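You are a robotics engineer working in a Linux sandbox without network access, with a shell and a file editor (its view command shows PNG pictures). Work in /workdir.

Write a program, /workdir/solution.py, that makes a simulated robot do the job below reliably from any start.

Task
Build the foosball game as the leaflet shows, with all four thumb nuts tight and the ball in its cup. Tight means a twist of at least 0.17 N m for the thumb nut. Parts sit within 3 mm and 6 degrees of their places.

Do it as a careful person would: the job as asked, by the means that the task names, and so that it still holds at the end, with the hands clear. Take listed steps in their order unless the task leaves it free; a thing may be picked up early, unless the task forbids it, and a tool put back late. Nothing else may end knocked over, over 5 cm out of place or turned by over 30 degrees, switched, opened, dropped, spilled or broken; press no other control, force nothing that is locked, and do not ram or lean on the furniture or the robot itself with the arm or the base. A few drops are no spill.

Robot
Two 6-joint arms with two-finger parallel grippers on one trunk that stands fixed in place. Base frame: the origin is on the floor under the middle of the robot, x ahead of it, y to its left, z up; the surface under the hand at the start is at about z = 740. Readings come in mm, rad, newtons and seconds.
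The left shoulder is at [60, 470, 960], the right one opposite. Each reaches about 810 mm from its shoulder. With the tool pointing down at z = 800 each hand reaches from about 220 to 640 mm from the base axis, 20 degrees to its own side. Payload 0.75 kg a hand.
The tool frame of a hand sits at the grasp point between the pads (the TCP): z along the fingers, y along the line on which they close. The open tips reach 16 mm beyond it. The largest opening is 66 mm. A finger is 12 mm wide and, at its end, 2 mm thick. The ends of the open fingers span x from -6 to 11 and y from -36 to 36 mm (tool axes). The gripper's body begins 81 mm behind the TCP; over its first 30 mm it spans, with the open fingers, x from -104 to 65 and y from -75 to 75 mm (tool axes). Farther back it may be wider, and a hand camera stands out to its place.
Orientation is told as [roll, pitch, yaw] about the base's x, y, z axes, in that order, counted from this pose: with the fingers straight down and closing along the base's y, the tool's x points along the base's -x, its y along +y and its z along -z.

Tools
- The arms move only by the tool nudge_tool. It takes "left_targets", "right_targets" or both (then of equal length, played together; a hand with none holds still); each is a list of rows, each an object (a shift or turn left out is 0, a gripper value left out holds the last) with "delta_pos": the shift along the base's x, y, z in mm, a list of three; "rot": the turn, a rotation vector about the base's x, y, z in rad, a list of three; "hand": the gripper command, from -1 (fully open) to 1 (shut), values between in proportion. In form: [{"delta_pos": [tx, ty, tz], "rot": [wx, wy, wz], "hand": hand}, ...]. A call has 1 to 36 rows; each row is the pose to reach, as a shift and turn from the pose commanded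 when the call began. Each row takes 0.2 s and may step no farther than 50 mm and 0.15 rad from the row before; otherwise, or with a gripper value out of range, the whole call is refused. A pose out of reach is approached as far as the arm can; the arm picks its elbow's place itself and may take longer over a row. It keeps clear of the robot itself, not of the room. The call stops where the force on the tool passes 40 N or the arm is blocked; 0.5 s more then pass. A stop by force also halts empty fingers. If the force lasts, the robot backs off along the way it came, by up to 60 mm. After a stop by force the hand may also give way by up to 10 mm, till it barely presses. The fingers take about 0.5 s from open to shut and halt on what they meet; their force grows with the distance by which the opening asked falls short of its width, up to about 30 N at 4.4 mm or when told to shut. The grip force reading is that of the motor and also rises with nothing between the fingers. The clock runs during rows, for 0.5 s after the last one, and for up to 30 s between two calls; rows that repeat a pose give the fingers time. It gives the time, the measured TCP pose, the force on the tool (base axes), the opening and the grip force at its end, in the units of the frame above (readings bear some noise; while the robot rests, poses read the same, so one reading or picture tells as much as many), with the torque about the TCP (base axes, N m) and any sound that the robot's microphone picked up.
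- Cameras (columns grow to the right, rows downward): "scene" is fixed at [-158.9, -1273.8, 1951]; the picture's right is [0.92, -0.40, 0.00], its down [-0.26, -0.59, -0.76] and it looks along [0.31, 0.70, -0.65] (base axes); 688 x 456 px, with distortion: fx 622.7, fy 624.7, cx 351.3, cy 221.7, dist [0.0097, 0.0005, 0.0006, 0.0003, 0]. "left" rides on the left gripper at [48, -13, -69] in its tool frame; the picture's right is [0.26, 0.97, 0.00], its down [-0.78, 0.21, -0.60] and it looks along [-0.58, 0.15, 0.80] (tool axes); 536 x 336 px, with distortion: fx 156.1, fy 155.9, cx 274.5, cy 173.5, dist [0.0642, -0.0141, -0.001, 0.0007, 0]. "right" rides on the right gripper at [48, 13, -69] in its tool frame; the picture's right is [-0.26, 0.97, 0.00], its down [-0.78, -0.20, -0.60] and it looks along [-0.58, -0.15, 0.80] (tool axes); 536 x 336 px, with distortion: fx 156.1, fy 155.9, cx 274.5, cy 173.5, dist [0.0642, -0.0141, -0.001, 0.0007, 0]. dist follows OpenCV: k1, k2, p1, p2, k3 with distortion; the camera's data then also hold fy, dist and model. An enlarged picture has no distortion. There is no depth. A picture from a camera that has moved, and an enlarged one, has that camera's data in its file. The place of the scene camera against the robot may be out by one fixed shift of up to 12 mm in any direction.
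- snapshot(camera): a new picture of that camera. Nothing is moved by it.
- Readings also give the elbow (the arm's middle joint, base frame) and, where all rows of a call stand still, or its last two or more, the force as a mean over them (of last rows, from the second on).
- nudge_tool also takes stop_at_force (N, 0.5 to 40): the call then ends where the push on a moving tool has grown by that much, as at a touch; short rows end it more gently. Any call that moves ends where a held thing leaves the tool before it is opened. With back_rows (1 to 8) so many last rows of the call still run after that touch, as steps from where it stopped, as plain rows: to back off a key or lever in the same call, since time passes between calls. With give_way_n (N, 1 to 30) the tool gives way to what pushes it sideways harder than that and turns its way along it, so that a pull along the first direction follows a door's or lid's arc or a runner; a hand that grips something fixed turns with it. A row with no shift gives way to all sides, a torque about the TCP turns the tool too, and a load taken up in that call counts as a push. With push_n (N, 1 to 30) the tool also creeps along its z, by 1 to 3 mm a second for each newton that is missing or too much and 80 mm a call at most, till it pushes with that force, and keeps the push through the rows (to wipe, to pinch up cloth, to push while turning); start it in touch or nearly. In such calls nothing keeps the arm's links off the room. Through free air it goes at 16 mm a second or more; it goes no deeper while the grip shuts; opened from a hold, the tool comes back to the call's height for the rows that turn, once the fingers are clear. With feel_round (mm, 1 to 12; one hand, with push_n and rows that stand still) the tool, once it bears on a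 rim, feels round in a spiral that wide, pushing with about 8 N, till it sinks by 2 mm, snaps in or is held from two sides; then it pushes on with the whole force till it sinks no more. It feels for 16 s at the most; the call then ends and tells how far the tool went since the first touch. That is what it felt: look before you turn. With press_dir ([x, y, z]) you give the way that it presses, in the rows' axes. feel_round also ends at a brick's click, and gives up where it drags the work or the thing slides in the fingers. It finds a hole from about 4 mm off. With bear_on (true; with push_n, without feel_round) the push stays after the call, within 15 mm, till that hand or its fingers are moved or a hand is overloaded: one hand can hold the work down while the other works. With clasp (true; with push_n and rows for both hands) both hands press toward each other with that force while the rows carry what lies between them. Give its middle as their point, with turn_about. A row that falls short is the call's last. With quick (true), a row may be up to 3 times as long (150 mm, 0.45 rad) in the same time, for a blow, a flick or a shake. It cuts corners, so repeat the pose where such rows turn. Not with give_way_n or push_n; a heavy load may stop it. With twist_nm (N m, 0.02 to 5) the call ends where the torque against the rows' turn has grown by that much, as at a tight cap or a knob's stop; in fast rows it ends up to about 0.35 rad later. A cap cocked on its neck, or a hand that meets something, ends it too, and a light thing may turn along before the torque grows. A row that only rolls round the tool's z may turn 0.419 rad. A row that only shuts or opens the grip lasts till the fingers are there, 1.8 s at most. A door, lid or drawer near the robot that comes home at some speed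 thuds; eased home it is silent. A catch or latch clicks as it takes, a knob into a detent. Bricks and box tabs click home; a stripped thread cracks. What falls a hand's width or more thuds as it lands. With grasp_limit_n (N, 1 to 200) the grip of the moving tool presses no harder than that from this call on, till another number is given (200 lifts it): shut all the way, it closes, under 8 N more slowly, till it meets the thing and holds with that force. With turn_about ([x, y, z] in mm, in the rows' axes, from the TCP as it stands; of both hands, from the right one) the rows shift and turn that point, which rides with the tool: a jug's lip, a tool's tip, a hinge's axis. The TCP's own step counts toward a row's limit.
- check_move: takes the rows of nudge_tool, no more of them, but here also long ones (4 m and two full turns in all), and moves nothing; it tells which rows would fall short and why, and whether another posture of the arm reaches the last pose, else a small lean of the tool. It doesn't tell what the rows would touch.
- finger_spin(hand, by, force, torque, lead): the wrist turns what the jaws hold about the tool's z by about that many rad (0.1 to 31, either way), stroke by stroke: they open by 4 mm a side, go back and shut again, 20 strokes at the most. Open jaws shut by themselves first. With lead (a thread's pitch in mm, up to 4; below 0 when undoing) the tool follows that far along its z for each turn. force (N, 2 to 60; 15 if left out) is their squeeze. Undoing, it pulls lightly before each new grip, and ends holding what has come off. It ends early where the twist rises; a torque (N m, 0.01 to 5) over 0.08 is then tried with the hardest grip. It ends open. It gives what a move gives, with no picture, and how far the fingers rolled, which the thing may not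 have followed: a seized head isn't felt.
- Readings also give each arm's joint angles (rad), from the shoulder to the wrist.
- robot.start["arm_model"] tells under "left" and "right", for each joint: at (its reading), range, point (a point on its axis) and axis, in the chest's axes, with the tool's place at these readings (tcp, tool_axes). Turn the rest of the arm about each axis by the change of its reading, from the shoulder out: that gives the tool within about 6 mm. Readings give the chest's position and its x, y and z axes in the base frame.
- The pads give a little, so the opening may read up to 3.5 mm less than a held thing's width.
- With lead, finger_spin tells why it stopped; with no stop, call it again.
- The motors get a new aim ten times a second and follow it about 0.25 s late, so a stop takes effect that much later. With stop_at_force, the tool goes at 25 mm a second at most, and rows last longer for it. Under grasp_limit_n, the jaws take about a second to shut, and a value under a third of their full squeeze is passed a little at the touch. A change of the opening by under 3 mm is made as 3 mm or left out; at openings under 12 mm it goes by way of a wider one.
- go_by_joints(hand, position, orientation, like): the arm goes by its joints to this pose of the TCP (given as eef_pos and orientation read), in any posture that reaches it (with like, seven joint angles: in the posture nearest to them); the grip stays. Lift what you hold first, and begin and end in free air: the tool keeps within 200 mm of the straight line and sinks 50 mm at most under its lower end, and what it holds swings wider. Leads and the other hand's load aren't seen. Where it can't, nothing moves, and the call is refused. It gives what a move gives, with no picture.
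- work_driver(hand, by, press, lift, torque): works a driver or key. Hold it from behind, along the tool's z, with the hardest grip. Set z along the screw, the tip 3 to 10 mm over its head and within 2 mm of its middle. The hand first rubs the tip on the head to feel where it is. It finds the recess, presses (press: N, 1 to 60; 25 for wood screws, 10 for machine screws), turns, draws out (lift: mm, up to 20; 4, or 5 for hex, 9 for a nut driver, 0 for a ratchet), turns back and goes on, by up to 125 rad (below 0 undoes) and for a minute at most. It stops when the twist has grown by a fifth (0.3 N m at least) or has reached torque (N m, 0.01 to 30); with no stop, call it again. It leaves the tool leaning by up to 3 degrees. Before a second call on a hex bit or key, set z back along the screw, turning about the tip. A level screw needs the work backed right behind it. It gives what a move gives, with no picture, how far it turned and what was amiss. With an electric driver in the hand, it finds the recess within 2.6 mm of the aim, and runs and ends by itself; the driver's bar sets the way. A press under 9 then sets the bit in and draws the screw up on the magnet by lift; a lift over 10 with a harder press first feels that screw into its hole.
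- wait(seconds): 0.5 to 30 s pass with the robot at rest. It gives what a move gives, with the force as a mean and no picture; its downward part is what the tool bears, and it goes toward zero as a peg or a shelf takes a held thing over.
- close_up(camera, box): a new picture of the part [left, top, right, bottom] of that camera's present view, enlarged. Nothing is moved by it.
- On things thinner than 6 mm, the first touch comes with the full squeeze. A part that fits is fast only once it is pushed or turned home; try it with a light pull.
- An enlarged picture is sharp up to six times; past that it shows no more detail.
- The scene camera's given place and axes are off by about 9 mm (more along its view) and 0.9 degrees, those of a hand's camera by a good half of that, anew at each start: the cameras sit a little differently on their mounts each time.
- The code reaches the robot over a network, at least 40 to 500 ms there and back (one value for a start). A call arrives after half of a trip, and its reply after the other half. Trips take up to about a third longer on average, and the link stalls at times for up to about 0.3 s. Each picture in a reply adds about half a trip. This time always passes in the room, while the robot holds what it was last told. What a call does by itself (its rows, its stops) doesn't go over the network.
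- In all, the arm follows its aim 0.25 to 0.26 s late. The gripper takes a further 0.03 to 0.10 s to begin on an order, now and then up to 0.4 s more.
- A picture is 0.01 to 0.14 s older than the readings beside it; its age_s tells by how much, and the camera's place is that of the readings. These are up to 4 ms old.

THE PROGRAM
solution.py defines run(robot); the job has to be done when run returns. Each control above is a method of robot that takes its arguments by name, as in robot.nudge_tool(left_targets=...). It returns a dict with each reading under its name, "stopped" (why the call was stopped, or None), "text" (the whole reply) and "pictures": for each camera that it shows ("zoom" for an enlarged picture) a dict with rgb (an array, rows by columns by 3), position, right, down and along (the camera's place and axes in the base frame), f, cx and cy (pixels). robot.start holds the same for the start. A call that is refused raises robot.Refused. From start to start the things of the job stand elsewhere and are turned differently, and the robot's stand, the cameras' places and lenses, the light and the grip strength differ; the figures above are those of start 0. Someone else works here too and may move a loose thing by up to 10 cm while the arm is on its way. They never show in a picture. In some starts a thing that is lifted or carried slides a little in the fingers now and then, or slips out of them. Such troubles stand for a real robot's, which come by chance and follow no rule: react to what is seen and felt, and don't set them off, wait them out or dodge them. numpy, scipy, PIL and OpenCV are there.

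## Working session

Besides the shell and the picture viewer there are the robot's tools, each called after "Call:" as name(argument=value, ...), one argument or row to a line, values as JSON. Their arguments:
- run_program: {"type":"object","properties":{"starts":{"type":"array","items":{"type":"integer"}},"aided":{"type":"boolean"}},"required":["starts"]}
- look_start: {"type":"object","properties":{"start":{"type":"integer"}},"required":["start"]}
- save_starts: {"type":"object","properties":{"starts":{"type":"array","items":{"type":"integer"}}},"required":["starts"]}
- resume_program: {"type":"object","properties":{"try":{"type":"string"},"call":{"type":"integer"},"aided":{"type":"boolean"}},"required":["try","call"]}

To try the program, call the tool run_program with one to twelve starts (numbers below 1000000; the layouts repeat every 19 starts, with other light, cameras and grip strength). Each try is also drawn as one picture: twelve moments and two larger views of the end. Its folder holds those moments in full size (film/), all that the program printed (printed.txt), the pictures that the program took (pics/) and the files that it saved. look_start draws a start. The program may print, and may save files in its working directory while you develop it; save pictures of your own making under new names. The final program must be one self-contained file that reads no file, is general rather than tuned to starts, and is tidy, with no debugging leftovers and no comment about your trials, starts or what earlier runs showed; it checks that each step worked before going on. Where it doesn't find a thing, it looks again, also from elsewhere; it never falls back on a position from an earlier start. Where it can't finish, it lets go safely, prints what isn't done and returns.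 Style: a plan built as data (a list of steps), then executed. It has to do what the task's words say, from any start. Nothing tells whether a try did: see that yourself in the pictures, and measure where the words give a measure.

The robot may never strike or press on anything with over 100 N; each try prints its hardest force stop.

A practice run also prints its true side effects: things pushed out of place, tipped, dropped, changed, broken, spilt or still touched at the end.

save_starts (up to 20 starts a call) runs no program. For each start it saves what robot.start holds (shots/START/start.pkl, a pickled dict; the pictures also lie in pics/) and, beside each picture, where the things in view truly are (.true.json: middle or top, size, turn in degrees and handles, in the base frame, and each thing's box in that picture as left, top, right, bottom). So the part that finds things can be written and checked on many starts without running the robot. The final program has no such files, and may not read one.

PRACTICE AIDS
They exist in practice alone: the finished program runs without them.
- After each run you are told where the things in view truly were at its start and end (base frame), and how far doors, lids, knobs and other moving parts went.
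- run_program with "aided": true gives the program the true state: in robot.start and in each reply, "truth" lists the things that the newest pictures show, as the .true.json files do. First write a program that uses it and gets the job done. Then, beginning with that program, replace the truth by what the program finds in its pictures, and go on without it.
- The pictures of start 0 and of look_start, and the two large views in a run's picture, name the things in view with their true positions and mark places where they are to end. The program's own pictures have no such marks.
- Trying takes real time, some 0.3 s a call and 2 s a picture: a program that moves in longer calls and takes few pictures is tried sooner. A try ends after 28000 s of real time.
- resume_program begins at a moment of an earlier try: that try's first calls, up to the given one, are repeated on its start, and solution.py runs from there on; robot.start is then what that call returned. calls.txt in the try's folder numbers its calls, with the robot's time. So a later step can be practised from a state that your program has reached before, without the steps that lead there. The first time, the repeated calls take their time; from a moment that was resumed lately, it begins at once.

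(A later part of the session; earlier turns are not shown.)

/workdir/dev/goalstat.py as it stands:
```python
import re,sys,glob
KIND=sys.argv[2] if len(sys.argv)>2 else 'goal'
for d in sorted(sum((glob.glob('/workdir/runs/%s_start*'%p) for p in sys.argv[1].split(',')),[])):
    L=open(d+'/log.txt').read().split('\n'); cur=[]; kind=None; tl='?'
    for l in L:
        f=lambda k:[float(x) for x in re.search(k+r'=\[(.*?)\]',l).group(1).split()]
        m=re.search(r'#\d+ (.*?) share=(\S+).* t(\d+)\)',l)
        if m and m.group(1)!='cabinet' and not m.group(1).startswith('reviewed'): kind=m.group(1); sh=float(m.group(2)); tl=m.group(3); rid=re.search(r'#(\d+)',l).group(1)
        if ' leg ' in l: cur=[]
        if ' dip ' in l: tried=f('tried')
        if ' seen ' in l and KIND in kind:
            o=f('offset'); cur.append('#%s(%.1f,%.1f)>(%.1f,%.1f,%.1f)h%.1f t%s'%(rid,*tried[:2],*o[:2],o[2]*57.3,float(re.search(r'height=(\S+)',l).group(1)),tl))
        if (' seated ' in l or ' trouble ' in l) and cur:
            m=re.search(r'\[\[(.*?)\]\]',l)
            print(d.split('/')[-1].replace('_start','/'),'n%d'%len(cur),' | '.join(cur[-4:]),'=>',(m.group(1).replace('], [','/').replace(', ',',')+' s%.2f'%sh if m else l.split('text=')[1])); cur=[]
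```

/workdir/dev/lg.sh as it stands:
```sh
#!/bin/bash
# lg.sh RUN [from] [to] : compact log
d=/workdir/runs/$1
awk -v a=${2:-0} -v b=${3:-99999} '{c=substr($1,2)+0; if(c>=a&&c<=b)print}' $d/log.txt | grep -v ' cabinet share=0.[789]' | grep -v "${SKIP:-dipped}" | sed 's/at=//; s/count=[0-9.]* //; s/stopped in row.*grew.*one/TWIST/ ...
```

```bash
cd /workdir; python3 dev/goalstat.py 057 | grep -v ' n4 ' | cut -c1-330; SKIP='reviewed\|close in\|series\|pull\|pin \|kept\|mesh' W=150 dev/lg.sh 057_start72 205 302 | cut -c1-150 | head -70
```

```text
057/66 n58 #205(-0.2,1.3)>(0.6,0.4,0.0)h-4.7 t1 | #207(-0.2,1.3)>(0.8,0.1,-0.0)h-5.5 t1 | #209(0.9,1.7)>(0.9,0.3,0.0)h-5.5 t0 | #211(0.9,1.7)>(1.2,0.1,0.0)h-5.6 t0 => the goal would not go in
057/68 n10 #92(-0.9,-0.2)>(-1.1,-0.9,0.0)h-2.6 t0 | #94(-0.9,-0.2)>(-1.1,-0.7,0.0)h-7.0 t0 | #96(0.4,0.4)>(-0.6,-0.8,-0.0)h-5.3 t0 | #98(0.4,0.4)>(-0.0,-0.9,-0.6)h-8.8 t0 => -1.1,0.2,-0.5/-1.1,0.3,-0.6 s0.75
057/69 n5 #96(0.7,0.7)>(0.8,0.4,-0.0)h-4.5 t0 | #98(0.7,0.7)>(0.9,0.6,-0.0)h-8.0 t0 | #100(0.4,0.5)>(0.2,0.8,-0.0)h-4.3 t1 | #102(0.4,0.5)>(1.6,1.0,0.0)h-7.1 t3 => -0.2,-0.2,-0.5/-0.3,-0.7,-0.8 s0.75
057/70 n7 #51(0.1,0.2)>(0.1,-0.2,0.0)h-2.9 t1 | #53(0.1,0.2)>(-0.7,-0.9,-0.0)h-7.0 t1 | #55(0.1,0.3)>(-0.2,-1.1,0.0)h-5.2 t0 | #57(0.1,0.3)>(-0.3,-1.4,-0.0)h-7.3 t0 => 0.3,-0.4,0.0/0.3,-0.7,-0.2 s0.78
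057/72 n6 #51(0.1,0.5)>(0.9,1.7,0.0)h-3.1 t1 | #53(0.1,0.5)>(1.0,1.6,-0.6)h-6.7 t2 | #56(0.4,-0.5)>(0.7,1.1,0.0)h-4.0 t0 | #58(0.4,-0.5)>(0.8,1.1,0.0)h-7.9 t0 => -0.1,-0.3,-0.5/-0.1,-0.1,-0.8 s0.78
057/72 n6 #94(-0.3,0.4)>(-0.5,0.9,0.0)h-2.9 t1 | #96(-0.3,0.4)>(-0.1,2.2,-0.0)h-4.3 t1 | #98(0.1,1.2)>(-1.9,2.3,0.6)h-4.0 t0 | #100(0.1,1.2)>(-1.5,3.6,0.0)h-5.7 t0 => the right hand is held up
057/72 n26 #162(-1.6,-3.0)>(-1.5,-2.7,-0.0)h-3.2 t0 | #164(-1.6,-3.0)>(-0.3,-2.8,0.0)h-7.1 t0 | #166(0.6,-0.5)>(-0.4,-2.1,0.6)h-5.3 t1 | #168(0.6,-0.5)>(-0.4,-2.3,0.6)h-6.2 t1 => the goal would not go in
057/72 n8 #200(-0.6,0.6)>(-0.7,0.2,0.0)h-4.7 t0 | #202(-0.6,0.6)>(-0.3,1.4,0.0)h-4.6 t1 | #204(0.8,-0.1)>(-0.1,-0.3,0.0)h-3.8 t0 | #206(0.8,-0.1)>(-0.1,0.5,-0.0)h-5.8 t0 => the right hand is held up
057/73 n58 #168(1.1,-3.4)>(-0.1,-0.4,1.1)h-3.9 t1 | #170(1.1,-3.4)>(1.4,-0.8,1.1)h-5.8 t1 | #172(-0.6,1.7)>(0.3,0.1,0.0)h-3.8 t1 | #174(-0.6,1.7)>(0.9,-0.2,0.0)h-5.0 t2 => the goal would not go in
c207 t359 #67 refound goal q=0.87 (426.5,-303.3,752.1|-90 t3)
c209 t366 #68 goal s=0.76 weakest=0.76 (425.5,-306.0,748.6|-90 t3)
c211 t371 #70 goal s=0.89 weakest=0.89 (426.2,-306.1,748.2|-90 t0)
c211 t371 leg arm=right cost=4.72 last=True start=(409.7,-306.0,802.9|0 t18) end=(534.7,-17.4,816.9|66 t27)
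c216 t381 #72 goal s=0.87 weakest=0.83 (425.0,-305.2,748.7|-90 t1)
c219 t386 dipped miss=[-0.15 0.1 -0.15 -0.38 0.05 -0.15] joints=[ 0.11 0.05 -0.07 -0.17 0.25 0.35] side=[-1, 1, -1, -1, -1, 1] bias=[-0.41 -0.16 -0.33
c221 t388 shut opening=31.50 miss=[ 0.02 -0.06 -0.18 1.78 -0.86 -0.05]
c224 t390 #73 goal s=0.88 weakest=0.88 (427.1,-306.0,775.3|-90 t3)
c224 t390 trouble text=the goal can't be seated as it is held
c228 t400 #74 goal s=0.96 weakest=0.95 (396.2,-397.2,763.9|66 t2)
c230 t403 dipped miss=[ 0.49 0.1 0.16 1. -0.76 0.62] joints=[-0.35 0.1 -0.29 0.42 0.34 -0.8 ] side=[1, 1, 1, 1, -1, -1] bias=[-0.19 -0.37 0 0.16 0.19 
c245 t429 #79 thumb nut s=0.61 weakest=0.62 (367.3,-350.0,740.2|34 t10)
c247 t435 #80 goal s=0.78 weakest=0.78 (399.7,-400.1,740.4|65 t1)
c249 t442 #82 goal s=0.89 weakest=0.90 (399.7,-398.6,739.5|65 t0)
c249 t442 leg arm=right cost=3.42 last=True start=(416.0,-406.5,791.3|155 t27) end=(536.1,-17.7,816.9|66 t27)
c254 t449 #84 goal s=0.88 weakest=0.86 (399.8,-401.0,741.1|65 t1)
c257 t453 dipped miss=[ 0.06 -0.02 -0.05 0.16 0.7 0.6 ] joints=[ 0.06 -0.06 -0.03 0.09 0.05 0.06] side=[1, 1, 1, 1, -1, -1] bias=[ 0.06 -0.4 0.1 -0.04
c259 t456 shut opening=31.50 miss=[-0.1 0.03 -0.3 0.21 -0.52 -1.08]
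c262 t458 #85 goal s=0.93 weakest=0.93 (393.5,-399.1,767.3|65 t6)
c265 t463 #86 goal s=0.96 weakest=0.96 (534.5,-6.5,840.0|-25 t0)
c268 t465 #88 goal s=0.96 weakest=0.96 (543.2,-0.6,836.3|-24 t0)
c270 t469 dipped miss=[ 0.09 0.12 -0.28 -1.55 -0.39 -3.19] joints=[ 0.05 -0.74 2.06 0.11 -1.33 0.13] side=[1, 1, 1, 1, -1, -1] bias=[-0.01 -0.07 -0.5 
c270 t469 dip aim=[0. 0. 0.] tried=[-1.31 -0.96 0 ] height=-0.68
c271 t471 dipped miss=[ 0.1 0.11 -0.14 -0.56 -1.08 0.02] joints=[-0.07 -0.6 1.19 0.16 -0.57 -0.03] side=[1, 1, 1, 1, -1, -1] bias=[-0.05 0.44 -1.92 -0
c271 t471 dip aim=[0. 0. 0.] tried=[-0.16 -1.16 0 ] height=2.53
c272 t473 dipped miss=[ 0.4 -0.24 0.08 0.78 0.82 3.92] joints=[-0.04 -0.15 -0.33 0.19 0.06 -0.13] side=[1, 1, 1, 1, -1, -1] bias=[-0.02 0.68 -2.39 -0.
c272 t473 dip aim=[0. 0. 0.] tried=[0.41 1.51 0. ] height=6.56
c273 t475 dipped miss=[-0.26 0.44 -0.16 -0.58 -0.92 -3.47] joints=[-0.04 0.28 0.01 0.03 0.19 0.16] side=[1, 1, 1, 1, -1, -1] bias=[ 0.01 0.8 -2.14 -0.
c273 t475 dip aim=[0. 0. 0.] tried=[-0.38 -1.48 0 ] height=-1.09
c274 t477 dipped miss=[ 0.34 -0.4 0.11 1.27 -0.71 2.39] joints=[-0.14 -0.61 0.85 0.14 -0.71 -0.4 ] side=[1, 1, 1, 1, -1, -1] bias=[ 0.04 0.6 -2.15 -0.
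c274 t477 dip aim=[0. 0. 0.] tried=[1.62 0.33 0. ] height=5.04
c275 t479 peck height=-1.72 offset=[ 1.75 2.79 0 ]
c277 t479 #90 goal s=0.95 weakest=0.95 (544.4,-0.9,819.0|-24 t0)
c277 t479 seen height=-2.33 offset=[1.67 1.69 0. ]
c278 t481 peck height=-3.43 offset=[2.15 4.45 0. ]
c280 t481 #92 goal s=0.91 weakest=0.91 (545.1,0.0,816.6|-24 t1)
c280 t481 seen height=-4.20 offset=[1.94 3.04 0.01]
c281 t484 dipped miss=[-0.33 0.03 0.1 -0.05 0.82 -3.14] joints=[ 0.12 0.6 -0.65 -0.27 0.27 0.11] side=[1, 1, 1, 1, -1, -1] bias=[ 0.12 0.95 -2.64 -0.4
c281 t484 dip aim=[0. 0. 0.] tried=[-0.31 0.42 0. ] height=-0.74
c282 t485 peck height=-2.30 offset=[-0.28 1.28 0. ]
c284 t485 #94 goal s=0.92 weakest=0.92 (541.8,-0.8,818.2|-24 t1)
c284 t485 seen height=-2.86 offset=[-0.45 0.92 0. ]
c285 t487 peck height=-4.94 offset=[-0.08 2.05 0 ]
c287 t487 #96 goal s=0.90 weakest=0.90 (543.1,0.3,816.5|-24 t1)
c287 t487 seen height=-4.32 offset=[-0.09 2.18 0 ]
c288 t490 dipped miss=[ 0.21 -0.29 0.04 0.37 1.96 0.98] joints=[ 0.13 0.15 -0.38 -0.06 -0.14 0.07] side=[1, 1, 1, 1, -1, -1] bias=[ 0.05 0.56 -2.22 -0
c288 t490 dip aim=[ 0.01 -0.08 0 ] tried=[-0.29 2.17 0. ] height=3.58
c289 t492 dipped miss=[ 0.39 0.13 -0.08 0.67 0.19 0.84] joints=[-0.14 0.02 -0.12 0.44 -0.04 -0.13] side=[1, 1, 1, 1, -1, -1] bias=[-0.02 0.49 -2.03 -0
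c289 t492 dip aim=[ 0.01 -0.08 0 ] tried=[ 0.3 0.66 0 ] height=3.43
c290 t494 dipped miss=[ 0.3 -0.11 0.15 1.27 0.48 1.82] joints=[-0.11 0.13 -0.5 0.27 0.15 -0.3 ] side=[1, 1, 1, 1, -1, -1] bias=[ 0.04 0.48 -1.98 -0.41
c290 t494 dip aim=[ 0.01 -0.08 0 ] tried=[0.91 1.19 0. ] height=4.41
c291 t496 dipped miss=[-0.46 0.49 -0.01 -1.5 -0.75 -4.8 ] joints=[ 0.05 0.33 0.11 -0.08 0.22 0.12] side=[1, 1, 1, 1, -1, -1] bias=[ 0.09 0.41 -1.72 -0
c291 t496 dip aim=[ 0.01 -0.08 0 ] tried=[-1.3 -1.98 0 ] height=-2.48
c292 t498 dipped miss=[ 0.13 -0.48 -0.06 0.16 1.04 3.94] joints=[ 0.15 -0.35 0.02 -0.31 -0.15 0.23] side=[1, 1, 1, 1, -1, -1] bias=[ 0.06 0.17 -1.81 -
c292 t498 dip aim=[ 0.01 -0.08 0 ] tried=[ 0.13 1.25 0 ] height=6.54
c293 t500 peck height=-3.70 offset=[-1.6 3.08 0.01]
c295 t500 #98 goal s=0.90 weakest=0.90 (541.1,1.1,817.4|-24 t0)
c295 t500 seen height=-3.96 offset=[-1.86 2.3 0.01]
c296 t502 peck height=-5.09 offset=[-0.96 4.11 0 ]
c298 t502 #100 goal s=0.86 weakest=0.86 (542.1,2.0,815.5|-24 t0)
c298 t502 seen height=-5.74 offset=[-1.46 3.61 0. ]
c300 t506 dipped miss=[ 2.83 -2.11 0.41 5.05 11.5 32.36] joints=[ 0.26 -1.46 -2.33 0.9 0.42 -0.32] side=[1, 1, 1, 1, -1, -1] bias=[-0.05 0.43 -1.82 -0
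c301 t507 trouble text=the right hand is held up
```

```bash
cd /workdir; sed -i 's/cur\[-4:\]/cur[-int(__import__("os").environ.get("K",4)):]/' dev/goalstat.py; K=60 python3 dev/goalstat.py 057 | grep 'n58' | sed -E 's/#[0-9]+//g; s/ t([0-9])/t\1/g; s/,-?0\.0\)/)/g' | cut -c1-2200; python3 dev/show.py 057_start66 205,211,057_start73:170,057_start72:100
```

```text
057/66 n58 (-0.1,0.1)>(0.9,0.7)h-3.9t0 | (-0.1,0.1)>(1.0,0.6)h-9.0t0 | (-0.5,0.2)>(0.4,-0.2)h-3.3t1 | (-0.5,0.2)>(1.2,0.0)h-4.9t1 | (-0.3)>(-0.0,-0.7)h-3.1t1 | (-0.3)>(0.4,-0.9)h-5.3t1 | (-0.7,0.5)>(-0.6,-0.4)h-3.8t0 | (-0.7,0.5)>(-0.3,-0.7)h-5.3t0 | (0.1,0.5)>(0.5,0.3,0.6)h-3.8t0 | (0.1,0.5)>(0.8,-0.3)h-5.4t1 | (-0.9,0.3)>(-0.9,0.4)h-5.3t1 | (-0.9,0.3)>(-1.0,-0.5)h-5.4t1 | (-0.5,0.5)>(1.4,-0.2,0.6)h-4.8t0 | (-0.5,0.5)>(1.1,-0.7,0.6)h-5.4t1 | (-0.4,1.4)>(1.1,0.4)h-5.0t0 | (-0.4,1.4)>(1.0,-0.8)h-5.4t1 | (-0.4,0.6)>(1.9,0.2)h-4.1t0 | (-0.4,0.6)>(1.8,-0.1)h-5.5t1 | (-0.5,1.4)>(-0.8,0.2)h-2.9t1 | (-0.5,1.4)>(-0.5,-0.2,-0.6)h-5.3t1 | (-0.7,0.7)>(0.7,0.2)h-5.3t0 | (-0.7,0.7)>(0.6,-0.4)h-5.2t1 | (0.4,0.9)>(0.8,0.1)h-5.3t1 | (0.4,0.9)>(0.6,-0.1)h-5.2t1 | (-0.0,1.2)>(0.6,0.3)h-5.2t1 | (-0.0,1.2)>(0.4,-0.4)h-5.2t1 | (-0.9,0.2)>(0.8,0.2)h-5.3t1 | (-0.9,0.2)>(0.6,-0.3)h-5.3t1 | (-0.7,1.6)>(-0.4,0.4)h-4.9t1 | (-0.7,1.6)>(0.0,-0.4,-0.6)h-5.1t1 | (-1.1,0.7)>(-0.7,0.5)h-2.1t1 | (-1.1,0.7)>(-0.2,-0.2)h-5.1t1 | (-0.2,1.0)>(0.6,0.3)h-3.0t1 | (-0.2,1.0)>(0.8,-0.0,-0.6)h-5.4t1 | (0.1,3.0)>(-0.5,-0.4,-1.1)h-5.0t1 | (0.1,3.0)>(-0.2,-0.6,-1.1)h-5.4t0 | (0.9,1.3)>(2.1,0.5)h-5.4t0 | (0.9,1.3)>(1.6,-0.6)h-5.5t1 | (-1.7,0.5)>(-0.4,0.3)h-5.2t0 | (-1.7,0.5)>(-0.2,0.1,-0.6)h-5.4t1 | (-0.6,2.1)>(-0.7,0.4,-0.6)h-5.4t1 | (-0.6,2.1)>(-0.6,-0.0,-0.6)h-5.5t1 | (0.9,1.7)>(0.9,0.3,-0.6)h-3.5t0 | (0.9,1.7)>(1.0,-0.1,-0.6)h-5.5t1 | (-1.8,0.7)>(-0.8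,0.5,-0.6)h-3.6t1 | (-1.8,0.7)>(-0.2,0.2,-0.6)h-5.3t1 | (-0.0,1.4)>(1.9,0.3)h-5.6t0 | (-0.0,1.4)>(1.9,0.1)h-5.5t1 | (0.1,1.8)>(1.9,0.1,-0.6)h-5.6t0 | (0.1,1.8)>(1.3,-0.6,-0.6)h-5.5t1 | (0.9,1.8)>(1.1,0.3)h-5.0t0 | (0.9,1.8)>(1.1,0.1)h-5.6t0 | (-1.9,3.6)>(-1.8,-0.1,-0.6)h-4.3t0 | (-1.9,3.6)>(-1.8,-0.7,-1.1)h-5.2t1 | (-0.2,1.3)>(0.6,0.4)h-4.7t1 | (-0.2,1.3)>(0.8,0.1)h-5.5t1 | (0.9,1.7)>(0.9,0.3)h-5.5t0 | (0.9,1.7)>(1.2,0.1)h-5.6t0 => the goal would not go in
057/73 n58 (-0.4,0.7)>(-0.1,0.1)h-4.2t1 | (-0.4,0.7)>(0.0,-0.2)h-9.1t1 | (-0.6,0.2)>(0.6,-0.0)h-4.1t1 | (-0.6,0.2)>(1.9,-0.4)h-6.4t0 | (-0.6)>(-0.4,-0.4,-0.6)h-4.1t0 | (-0.6)>(-0.4,-0.7)h-6.5t1 | (0.4,0.1)>(0.3,-0.6,-0.6)h-5.0t0 | (0.4,0.1)>(0.2,-0.6)h-6.5t1 | (-0.9,0.1)>(-0.9,-0.1)h-3.7t1 | (-0.9,0.1)>(-1.1,-0.2)h-6.3t1 | (-0.3,0.4)>(-0.8,0.5)h-4.1t1 | (-0.3,0.4)>(0.2,0.2)h-6.4t1 | (0.1,0.8)>(1.4,0.0)h-3.7t1 | (0.1,0.8)>(0.6,0.1)h-6.3t0 | (0.4,1.2)>(1.3,-0.8,-0.6)h-4.3t1 | (0.4,1.2)>(0.8,-0.5,-0.6)h-6.5t1 | (-1.2,0.8)>(-0.0,0.3)h-4.3t0 | (-1.2,0.8)>(-0.9,0.2)h-6.2t1 | (0.0,0.9)>(0.6,0.2)h-3.9t1 | (0.0,0.9)>(0.1,-0.3)h-6.3t0 | (0.2,0.7)>(-0.4,0.3,0.6)h-3.9t1 | (0.2,0.7)>(-0.9,0.2,0.6)h-5.9t2 | (1.0,0.7)>(0.9,0.2,-0.6)h-3.8t1 | (1.0,0.7)>(1.1,0.3)h-6.3t1 | (0.0,1.2)>(0.7,0.2,-0.6)h-4.2t1 | (0.0,1.2)>(0.9,0.1,-0.6)h-6.3t0 | (0.2,1.8)>(1.6,0.3)h-5.0t1 | (0.2,1.8)>(0.9,0.2)h-6.2t1 | (-0.1,-1.0)>(-0.7,-0.6,-0.6)h-3.6t1 | (-0.1,-1.0)>(-0.5,-0.7)h-6.1t1 | (-0.0,0.8)>(0.7,0.2)h-5.2t1 | (-0.0,0.8)>(0.7,-0.0)h-6.1t1 | (-0.2,1.4)>(1.1,0.0)h-5.4t1 | (-0.2,1.4)>(0.7,-0.1)h-5.8t0 | (-0.1,1.4)>(1.3,-0.1)h-4.8t1 | (-0.1,1.4)>(0.6,-0.1)h-5.7t1 | (0.7,1.5)>(1.8,-0.1)h-4.9t1 | (0.7,1.5)>(1.1,-0.1)h-5.7t0 | (-0.2,1.7)>(1.6,0.0)h-4.8t1 | (-0.2,1.7)>(0.9,0.0)h-5.8t0 | (0.8,1.7)>(1.6,0.0)h-5.6t1 | (0.8,1.7)>(0.7,-0.0)h-6.0t0 | (0.1,1.5)>(0.9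,0.1)h-5.6t1 | (0.1,1.5)>(0.1,0.1)h-5.8t0 | (-1.2,0.2)>(-0.9,-0.2,-1.1)h-4.5t0 | (-1.2,0.2)>(-1.2,-0.3,-1.1)h-5.9t1 | (-0.4,-1.2)>(0.3,-0.4)h-4.4t0 | (-0.4,-1.2)>(0.0,-0.5)h-6.2t0 | (-0.3,1.3)>(0.4,-0.0,0.6)h-5.6t1 | (-0.3,1.3)>(-0.2,-0.3,0.6)h-6.3t0 | (0.0,2.4)>(1.0,0.1)h-4.6t1 | (0.0,2.4)>(0.2,-0.1,0.6)h-6.2t0 | (-0.2,-2.4)>(-1.5,-0.4,0.6)h-3.7t2 | (-0.2,-2.4)>(-1.7,-0.6,0.6)h-5.5t2 | (1.1,-3.4)>(-0.1,-0.4,1.1)h-3.9t1 | (1.1,-3.4)>(1.4,-0.8,1.1)h-5.8t1 | (-0.6,1.7)>(0.3,0.1)h-3.8t1 | (-0.6,1.7)>(0.9,-0.2)h-5.0t2 => the goal would not go in
```

View /tmp/m.png

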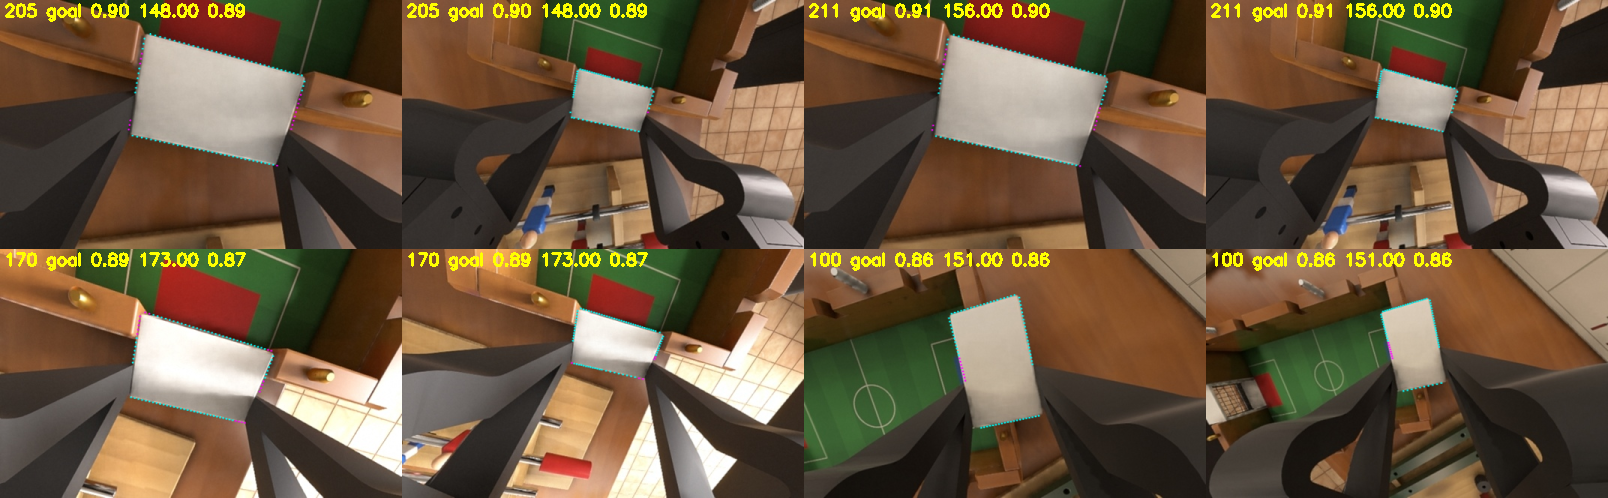

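```bash
cd /workdir; sed -n 78,180p src/l_station.py; grep -n "series\| leg \|trouble\|CHECK" runs/057_start72/log.txt | cut -d: -f2- | cut -c1-140 | sed -n 1,48p
```

```text
        best = np.full(len(centres), np.inf)
        for link, wrists, costs in self.options:
            across = np.abs(centres[:, None] + np.exp(1j * yaws)[:, None] * flat(wrists) - flat(link.shoulder))
            spare = link.longest - np.hypot(across, TABLE + wrists[:, 2] - link.shoulder[2])
            prices = np.interp(spare, (-400, -3, 0.3 * self.margin, self.margin, self.margin + 15), (100, 25, 7, 1.2, 0))
            best = np.minimum(best, (costs + prices).min(1, initial=100))
        return best + np.interp((centres + np.exp(1j * yaws) * self.point).real - STAND_FRONT, (0, 58, 68), (40, 14, 0))


class Berth:
    """What it costs that the cabinet leaves a hand too little room round a loose thing."""

    def __init__(self, thing):
        self.points = flat(thing.corners())

    def cost(self, centres, yaws):
        local = (self.points - centres[:, None]) * np.exp(-1j * yaws)[:, None]
        gaps = np.hypot(np.maximum(np.abs(local.real) - 150, 0), np.maximum(np.abs(local.imag) - 85, 0))
        return np.interp(gaps.min(1), (0, 110), (12, 0))


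def hemmed_in(thing, arms, table):
    """Whether the cabinet keeps the hands from a thing that lies beside it."""
    costs = [min(Ends(arm, grasps_of(thing.kind), *takings(thing), relief).cost.min() for arm in arms)
             for relief in (table.relief(thing), table.relief(thing, *table.assembly))]
    return thing not in table.inside() and costs[0] > costs[1] + 4


class Hazards:
    """What it costs that the cabinet, with its rods, comes near other things or near the table's edge."""

    SIDE = np.r_[np.linspace(-147, 147, 25) + 85j, 147 + 1j * np.linspace(-85, 85, 14), 174 + 1j * np.linspace(-33, 33, 6),
                 160 + 33j, 160 - 33j]
    FOOT = np.array([147 + 85j, 122 + 85j, 147 + 60j, 122 + 60j])
    OUTLINES = ((5, np.r_[FOOT, -FOOT, FOOT.conj(), -FOOT.conj()]), (13, np.r_[SIDE, -SIDE]), (50, np.array([-10, 10]) - 112j),
                (63, flat(grid((-105, 35), (-160, -140, -120))) * np.array([[1], [-1]])))

    def __init__(self, table):
        heights = table.relief(*table.assembly, *table.loose).layer(0)
        parts = Relief([thing.body for thing in table.loose if thing not in table.inside()]).layer(16)
        heights[parts > Relief([]).layer(16)] = np.inf
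        self.borders, self.maps = table.borders, []
        for level, _ in self.OUTLINES:
            clear = (heights < TABLE + level).astype(np.uint8)
            outside, inside = (CELL * cv2.distanceTransform(mask, cv2.DIST_L2, 5) for mask in (clear, 1 - clear))
            self.maps.append(5 * np.exp(-outside / 4) + inside)

    def cost(self, centres, yaws):
        turns, worst = np.exp(1j * yaws)[:, None], []
        for (_, outline), prices in zip(self.OUTLINES, self.maps):
            cells = (centres[:, None] + turns * outline.ravel() - flat(MAP_ORIGIN)) / CELL + (0.5 + 0.5j)
            worst.append(prices[cells.real.astype(int).clip(0, MAP_SIZE[0] - 1), cells.imag.astype(int).clip(0, MAP_SIZE[1] - 1)].max(1))
        feet = centres[:, None] + turns * flat(block((-134.5, -72.5), (134.5, 72.5)))
        return np.max(worst, axis=0) + np.interp(inset(self.borders, feet.real, feet.imag).min(1), (-100, 0, 8, 20), (200, 5, 0.6, 0))


def plan_tow(table, arms, firm, later, made, held, former):
    """The best series of pulls, each as (pin, heading, number of steps); it is empty if the cabinet best stays.

    The firm needs have to be met; for the later ones it could be moved again. The more pulls have been `made`,
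    the more another has to gain. `held` is a pin in the hand. The rest of the `former` series stays in the race.
    """
    def burden(centres, yaws):
        return (sum(2 * need.cost(centres, yaws) for need in firm + [hazards])
                + sum(np.interp(need.cost(centres, yaws), (0, 7, 25, 100), (0, 7, 8, 16)) for need in later))

    hazards, tops = Hazards(table), apply(table.cabinet.pose, PINS)
    moves = grid(np.nonzero(table.relief().under(tops) < tops[:, 2] + 1)[0], np.arange(0, 360, 30)).astype(int)
    centres, yaws = station_of(table.cabinet.pose)
    spent, series, seen = np.array([0.4 + 0.15 * made if made else 3.0]), np.zeros((1, 0, 3), int), {}
    best = burden(centres, yaws)[0] - 0.3, []
    for depth in range(10 if len(moves) else 0):
        pins, headings = np.tile(moves, (len(centres), 1)).T
        centres, yaws, spent, series = (np.repeat(v, len(moves), 0) for v in (centres, yaws, spent, series))
        spent, shifts = spent + (1.0 if depth else 1.0 * (pins != held)), TOW_STEP * np.exp(1j * headings * DEG)
        begin, reached = centres + flat(PINS[pins]) * np.exp(1j * yaws), []
        for count in range(1, 7):
            centres, yaws = towed(centres, yaws, flat(PINS[pins]), shifts)
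            farthest = np.min([np.maximum(np.abs(begin - flat(arm.link.shoulder)),
                                         np.abs(begin + count * shifts - flat(arm.link.shoulder))) for arm in arms], axis=0)
            spent = spent + 0.1 + hazards.cost(centres, yaws) + np.where(farthest > TOW_REACH, 1e3, 0)
            reached.append((centres, yaws, spent, np.hstack([series, np.c_[pins, headings, 0 * pins + count][:, None]])))
        centres, yaws, spent, series = map(np.concatenate, zip(*reached))
        cells = np.rint(np.c_[centres.real / 9, centres.imag / 9, yaws / (4 * DEG)]) @ (1, 1e3, 1e6)
        order = np.argsort(spent)
        order = order[spent[order] < min(best[0], 1e3)]
        loyal = np.nonzero((series == former[:depth + 1]).all((1, 2)))[0].tolist() if depth < len(former) else []
        kept = np.array(loyal + [k for k in order[np.unique(cells[order], return_index=True)[1]] if spent[k] < seen.get(cells[k], 1e3)], int)
        if not len(kept):
            break
        seen.update(zip(cells[kept], spent[kept]))
        totals = spent[kept] + burden(centres[kept], yaws[kept])
        if totals.min() < best[0]:
            best = totals.min(), series[kept[totals.argmin()]].tolist()
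        totals[:len(loyal)] = 0
        kept = kept[np.argsort(totals)[:120]]
        centres, yaws, spent, series = centres[kept], yaws[kept], spent[kept], series[kept]
    record("series", None, total=best[0], series=best[1])
    return best[1]
c61 t105 CHECKPOINT done=0 cpu=47
c61 t105 series total=46.78 series=[[4, 150, 6], [2, 240, 2]]
c75 t154 series total=43.07 series=[[4, 150, 4], [2, 240, 2]]
c80 t161 series total=42.95 series=[[4, 150, 1], [7, 240, 3]]
c83 t165 series total=43.18 series=[[4, 60, 1], [2, 210, 4]]
c86 t170 series total=43.24 series=[[2, 210, 4]]
c106 t204 series total=42.99 series=[[2, 210, 2]]
c111 t210 series total=42.79 series=[]
c124 t238 leg arm=right cost=1.34 last=True start=(426.0,-240.3,803.1|0 t18) end=(276.0,120.4,819.4|-116 t18)
c185 t313 CHECKPOINT done=1 cpu=81
c185 t313 series total=44.35 series=[[3, 150, 1]]
c197 t337 series total=41.60 series=[]
c211 t371 leg arm=right cost=4.72 last=True start=(409.7,-306.0,802.9|0 t18) end=(534.7,-17.4,816.9|66 t27)
c224 t390 trouble text=the goal can't be seated as it is held
c239 t416 series total=42.77 series=[]
c249 t442 leg arm=right cost=3.42 last=True start=(416.0,-406.5,791.3|155 t27) end=(536.1,-17.7,816.9|66 t27)
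c301 t507 trouble text=the right hand is held up
c317 t536 series total=49.94 series=[]
c328 t566 leg arm=right cost=4.26 last=True start=(327.0,-67.0,796.8|-38 t27) end=(535.6,-19.0,820.0|66 t27)
c479 t764 trouble text=the goal would not go in
c515 t830 series total=43.40 series=[]
c526 t890 leg arm=right cost=3.71 last=True start=(336.5,-88.4,792.9|173 t27) end=(533.3,-22.2,816.9|65 t27)
c579 t948 trouble text=the right hand is held up
c595 t979 series total=67.97 series=[[2, 0, 3], [3, 120, 6], [6, 120, 2]]
c608 t1000 series total=48.09 series=[[2, 30, 1], [3, 120, 6], [6, 150, 1]]
c611 t1004 series total=47.32 series=[[2, 60, 4], [7, 150, 5]]
c630 t1027 series total=46.80 series=[[2, 90, 2], [3, 150, 4]]
c635 t1034 series total=46.53 series=[[3, 150, 4]]
c652 t1065 series total=46.41 series=[[7, 150, 2]]
c671 t1086 series total=44.59 series=[]
c685 t1120 leg arm=right cost=4.33 last=False start=(358.7,-86.0,792.7|-87 t1) end=(276.9,-25.3,792.0|-89 t0)
c717 t1175 leg arm=left cost=1.34 last=True start=(282.4,-30.3,793.5|-179 t18) end=(542.3,132.0,817.8|-89 t18)
c764 t1229 CHECKPOINT done=2 cpu=204
c764 t1229 series total=35.61 series=[]
c771 t1251 leg arm=left cost=0.091 last=True start=(445.9,394.8,805.2|172 t1) end=(425.9,113.0,821.7|-89 t0)
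c807 t1297 CHECKPOINT done=3 cpu=216
c807 t1297 series total=35.43 series=[]
c813 t1315 leg arm=left cost=0.10 last=True start=(454.6,499.0,805.0|172 t9) end=(286.0,103.8,821.7|-89 t0)
c848 t1358 CHECKPOINT done=4 cpu=227
c848 t1358 series total=35.47 series=[]
c854 t1375 leg arm=left cost=0.11 last=True start=(472.4,341.5,805.9|172 t9) end=(494.8,149.1,821.7|-89 t0)
c888 t1416 CHECKPOINT done=5 cpu=235
c888 t1416 series total=35.37 series=[]
c894 t1432 leg arm=left cost=0.20 last=True start=(481.3,445.3,805.6|172 t9) end=(355.1,139.9,821.7|-89 t0)
c927 t1472 CHECKPOINT done=6 cpu=245
c927 t1472 series total=37.51 series=[]
c934 t1495 leg arm=right cost=1.76 last=True start=(423.0,-186.7,770.6|-180 t18) end=(366.3,44.1,837.4|-179 t18)
c975 t1542 CHECKPOINT done=7 cpu=254
```

```bash
cd /workdir; ls; wc -l src/*
```

```text
dev
pics
runs
shots
solution.py
src
start0
   133 src/a_geometry.py
   172 src/b_solids.py
   115 src/c_parts.py
   173 src/d_kinds.py
   247 src/e_vision.py
   278 src/f_finding.py
    68 src/g_kinematics.py
   291 src/h_arm.py
   106 src/i_calibration.py
   212 src/j_table.py
   183 src/k_legs.py
   176 src/l_station.py
   284 src/m_scout.py
   471 src/n_hands.py
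   203 src/o_builder.py
  3112 total
```

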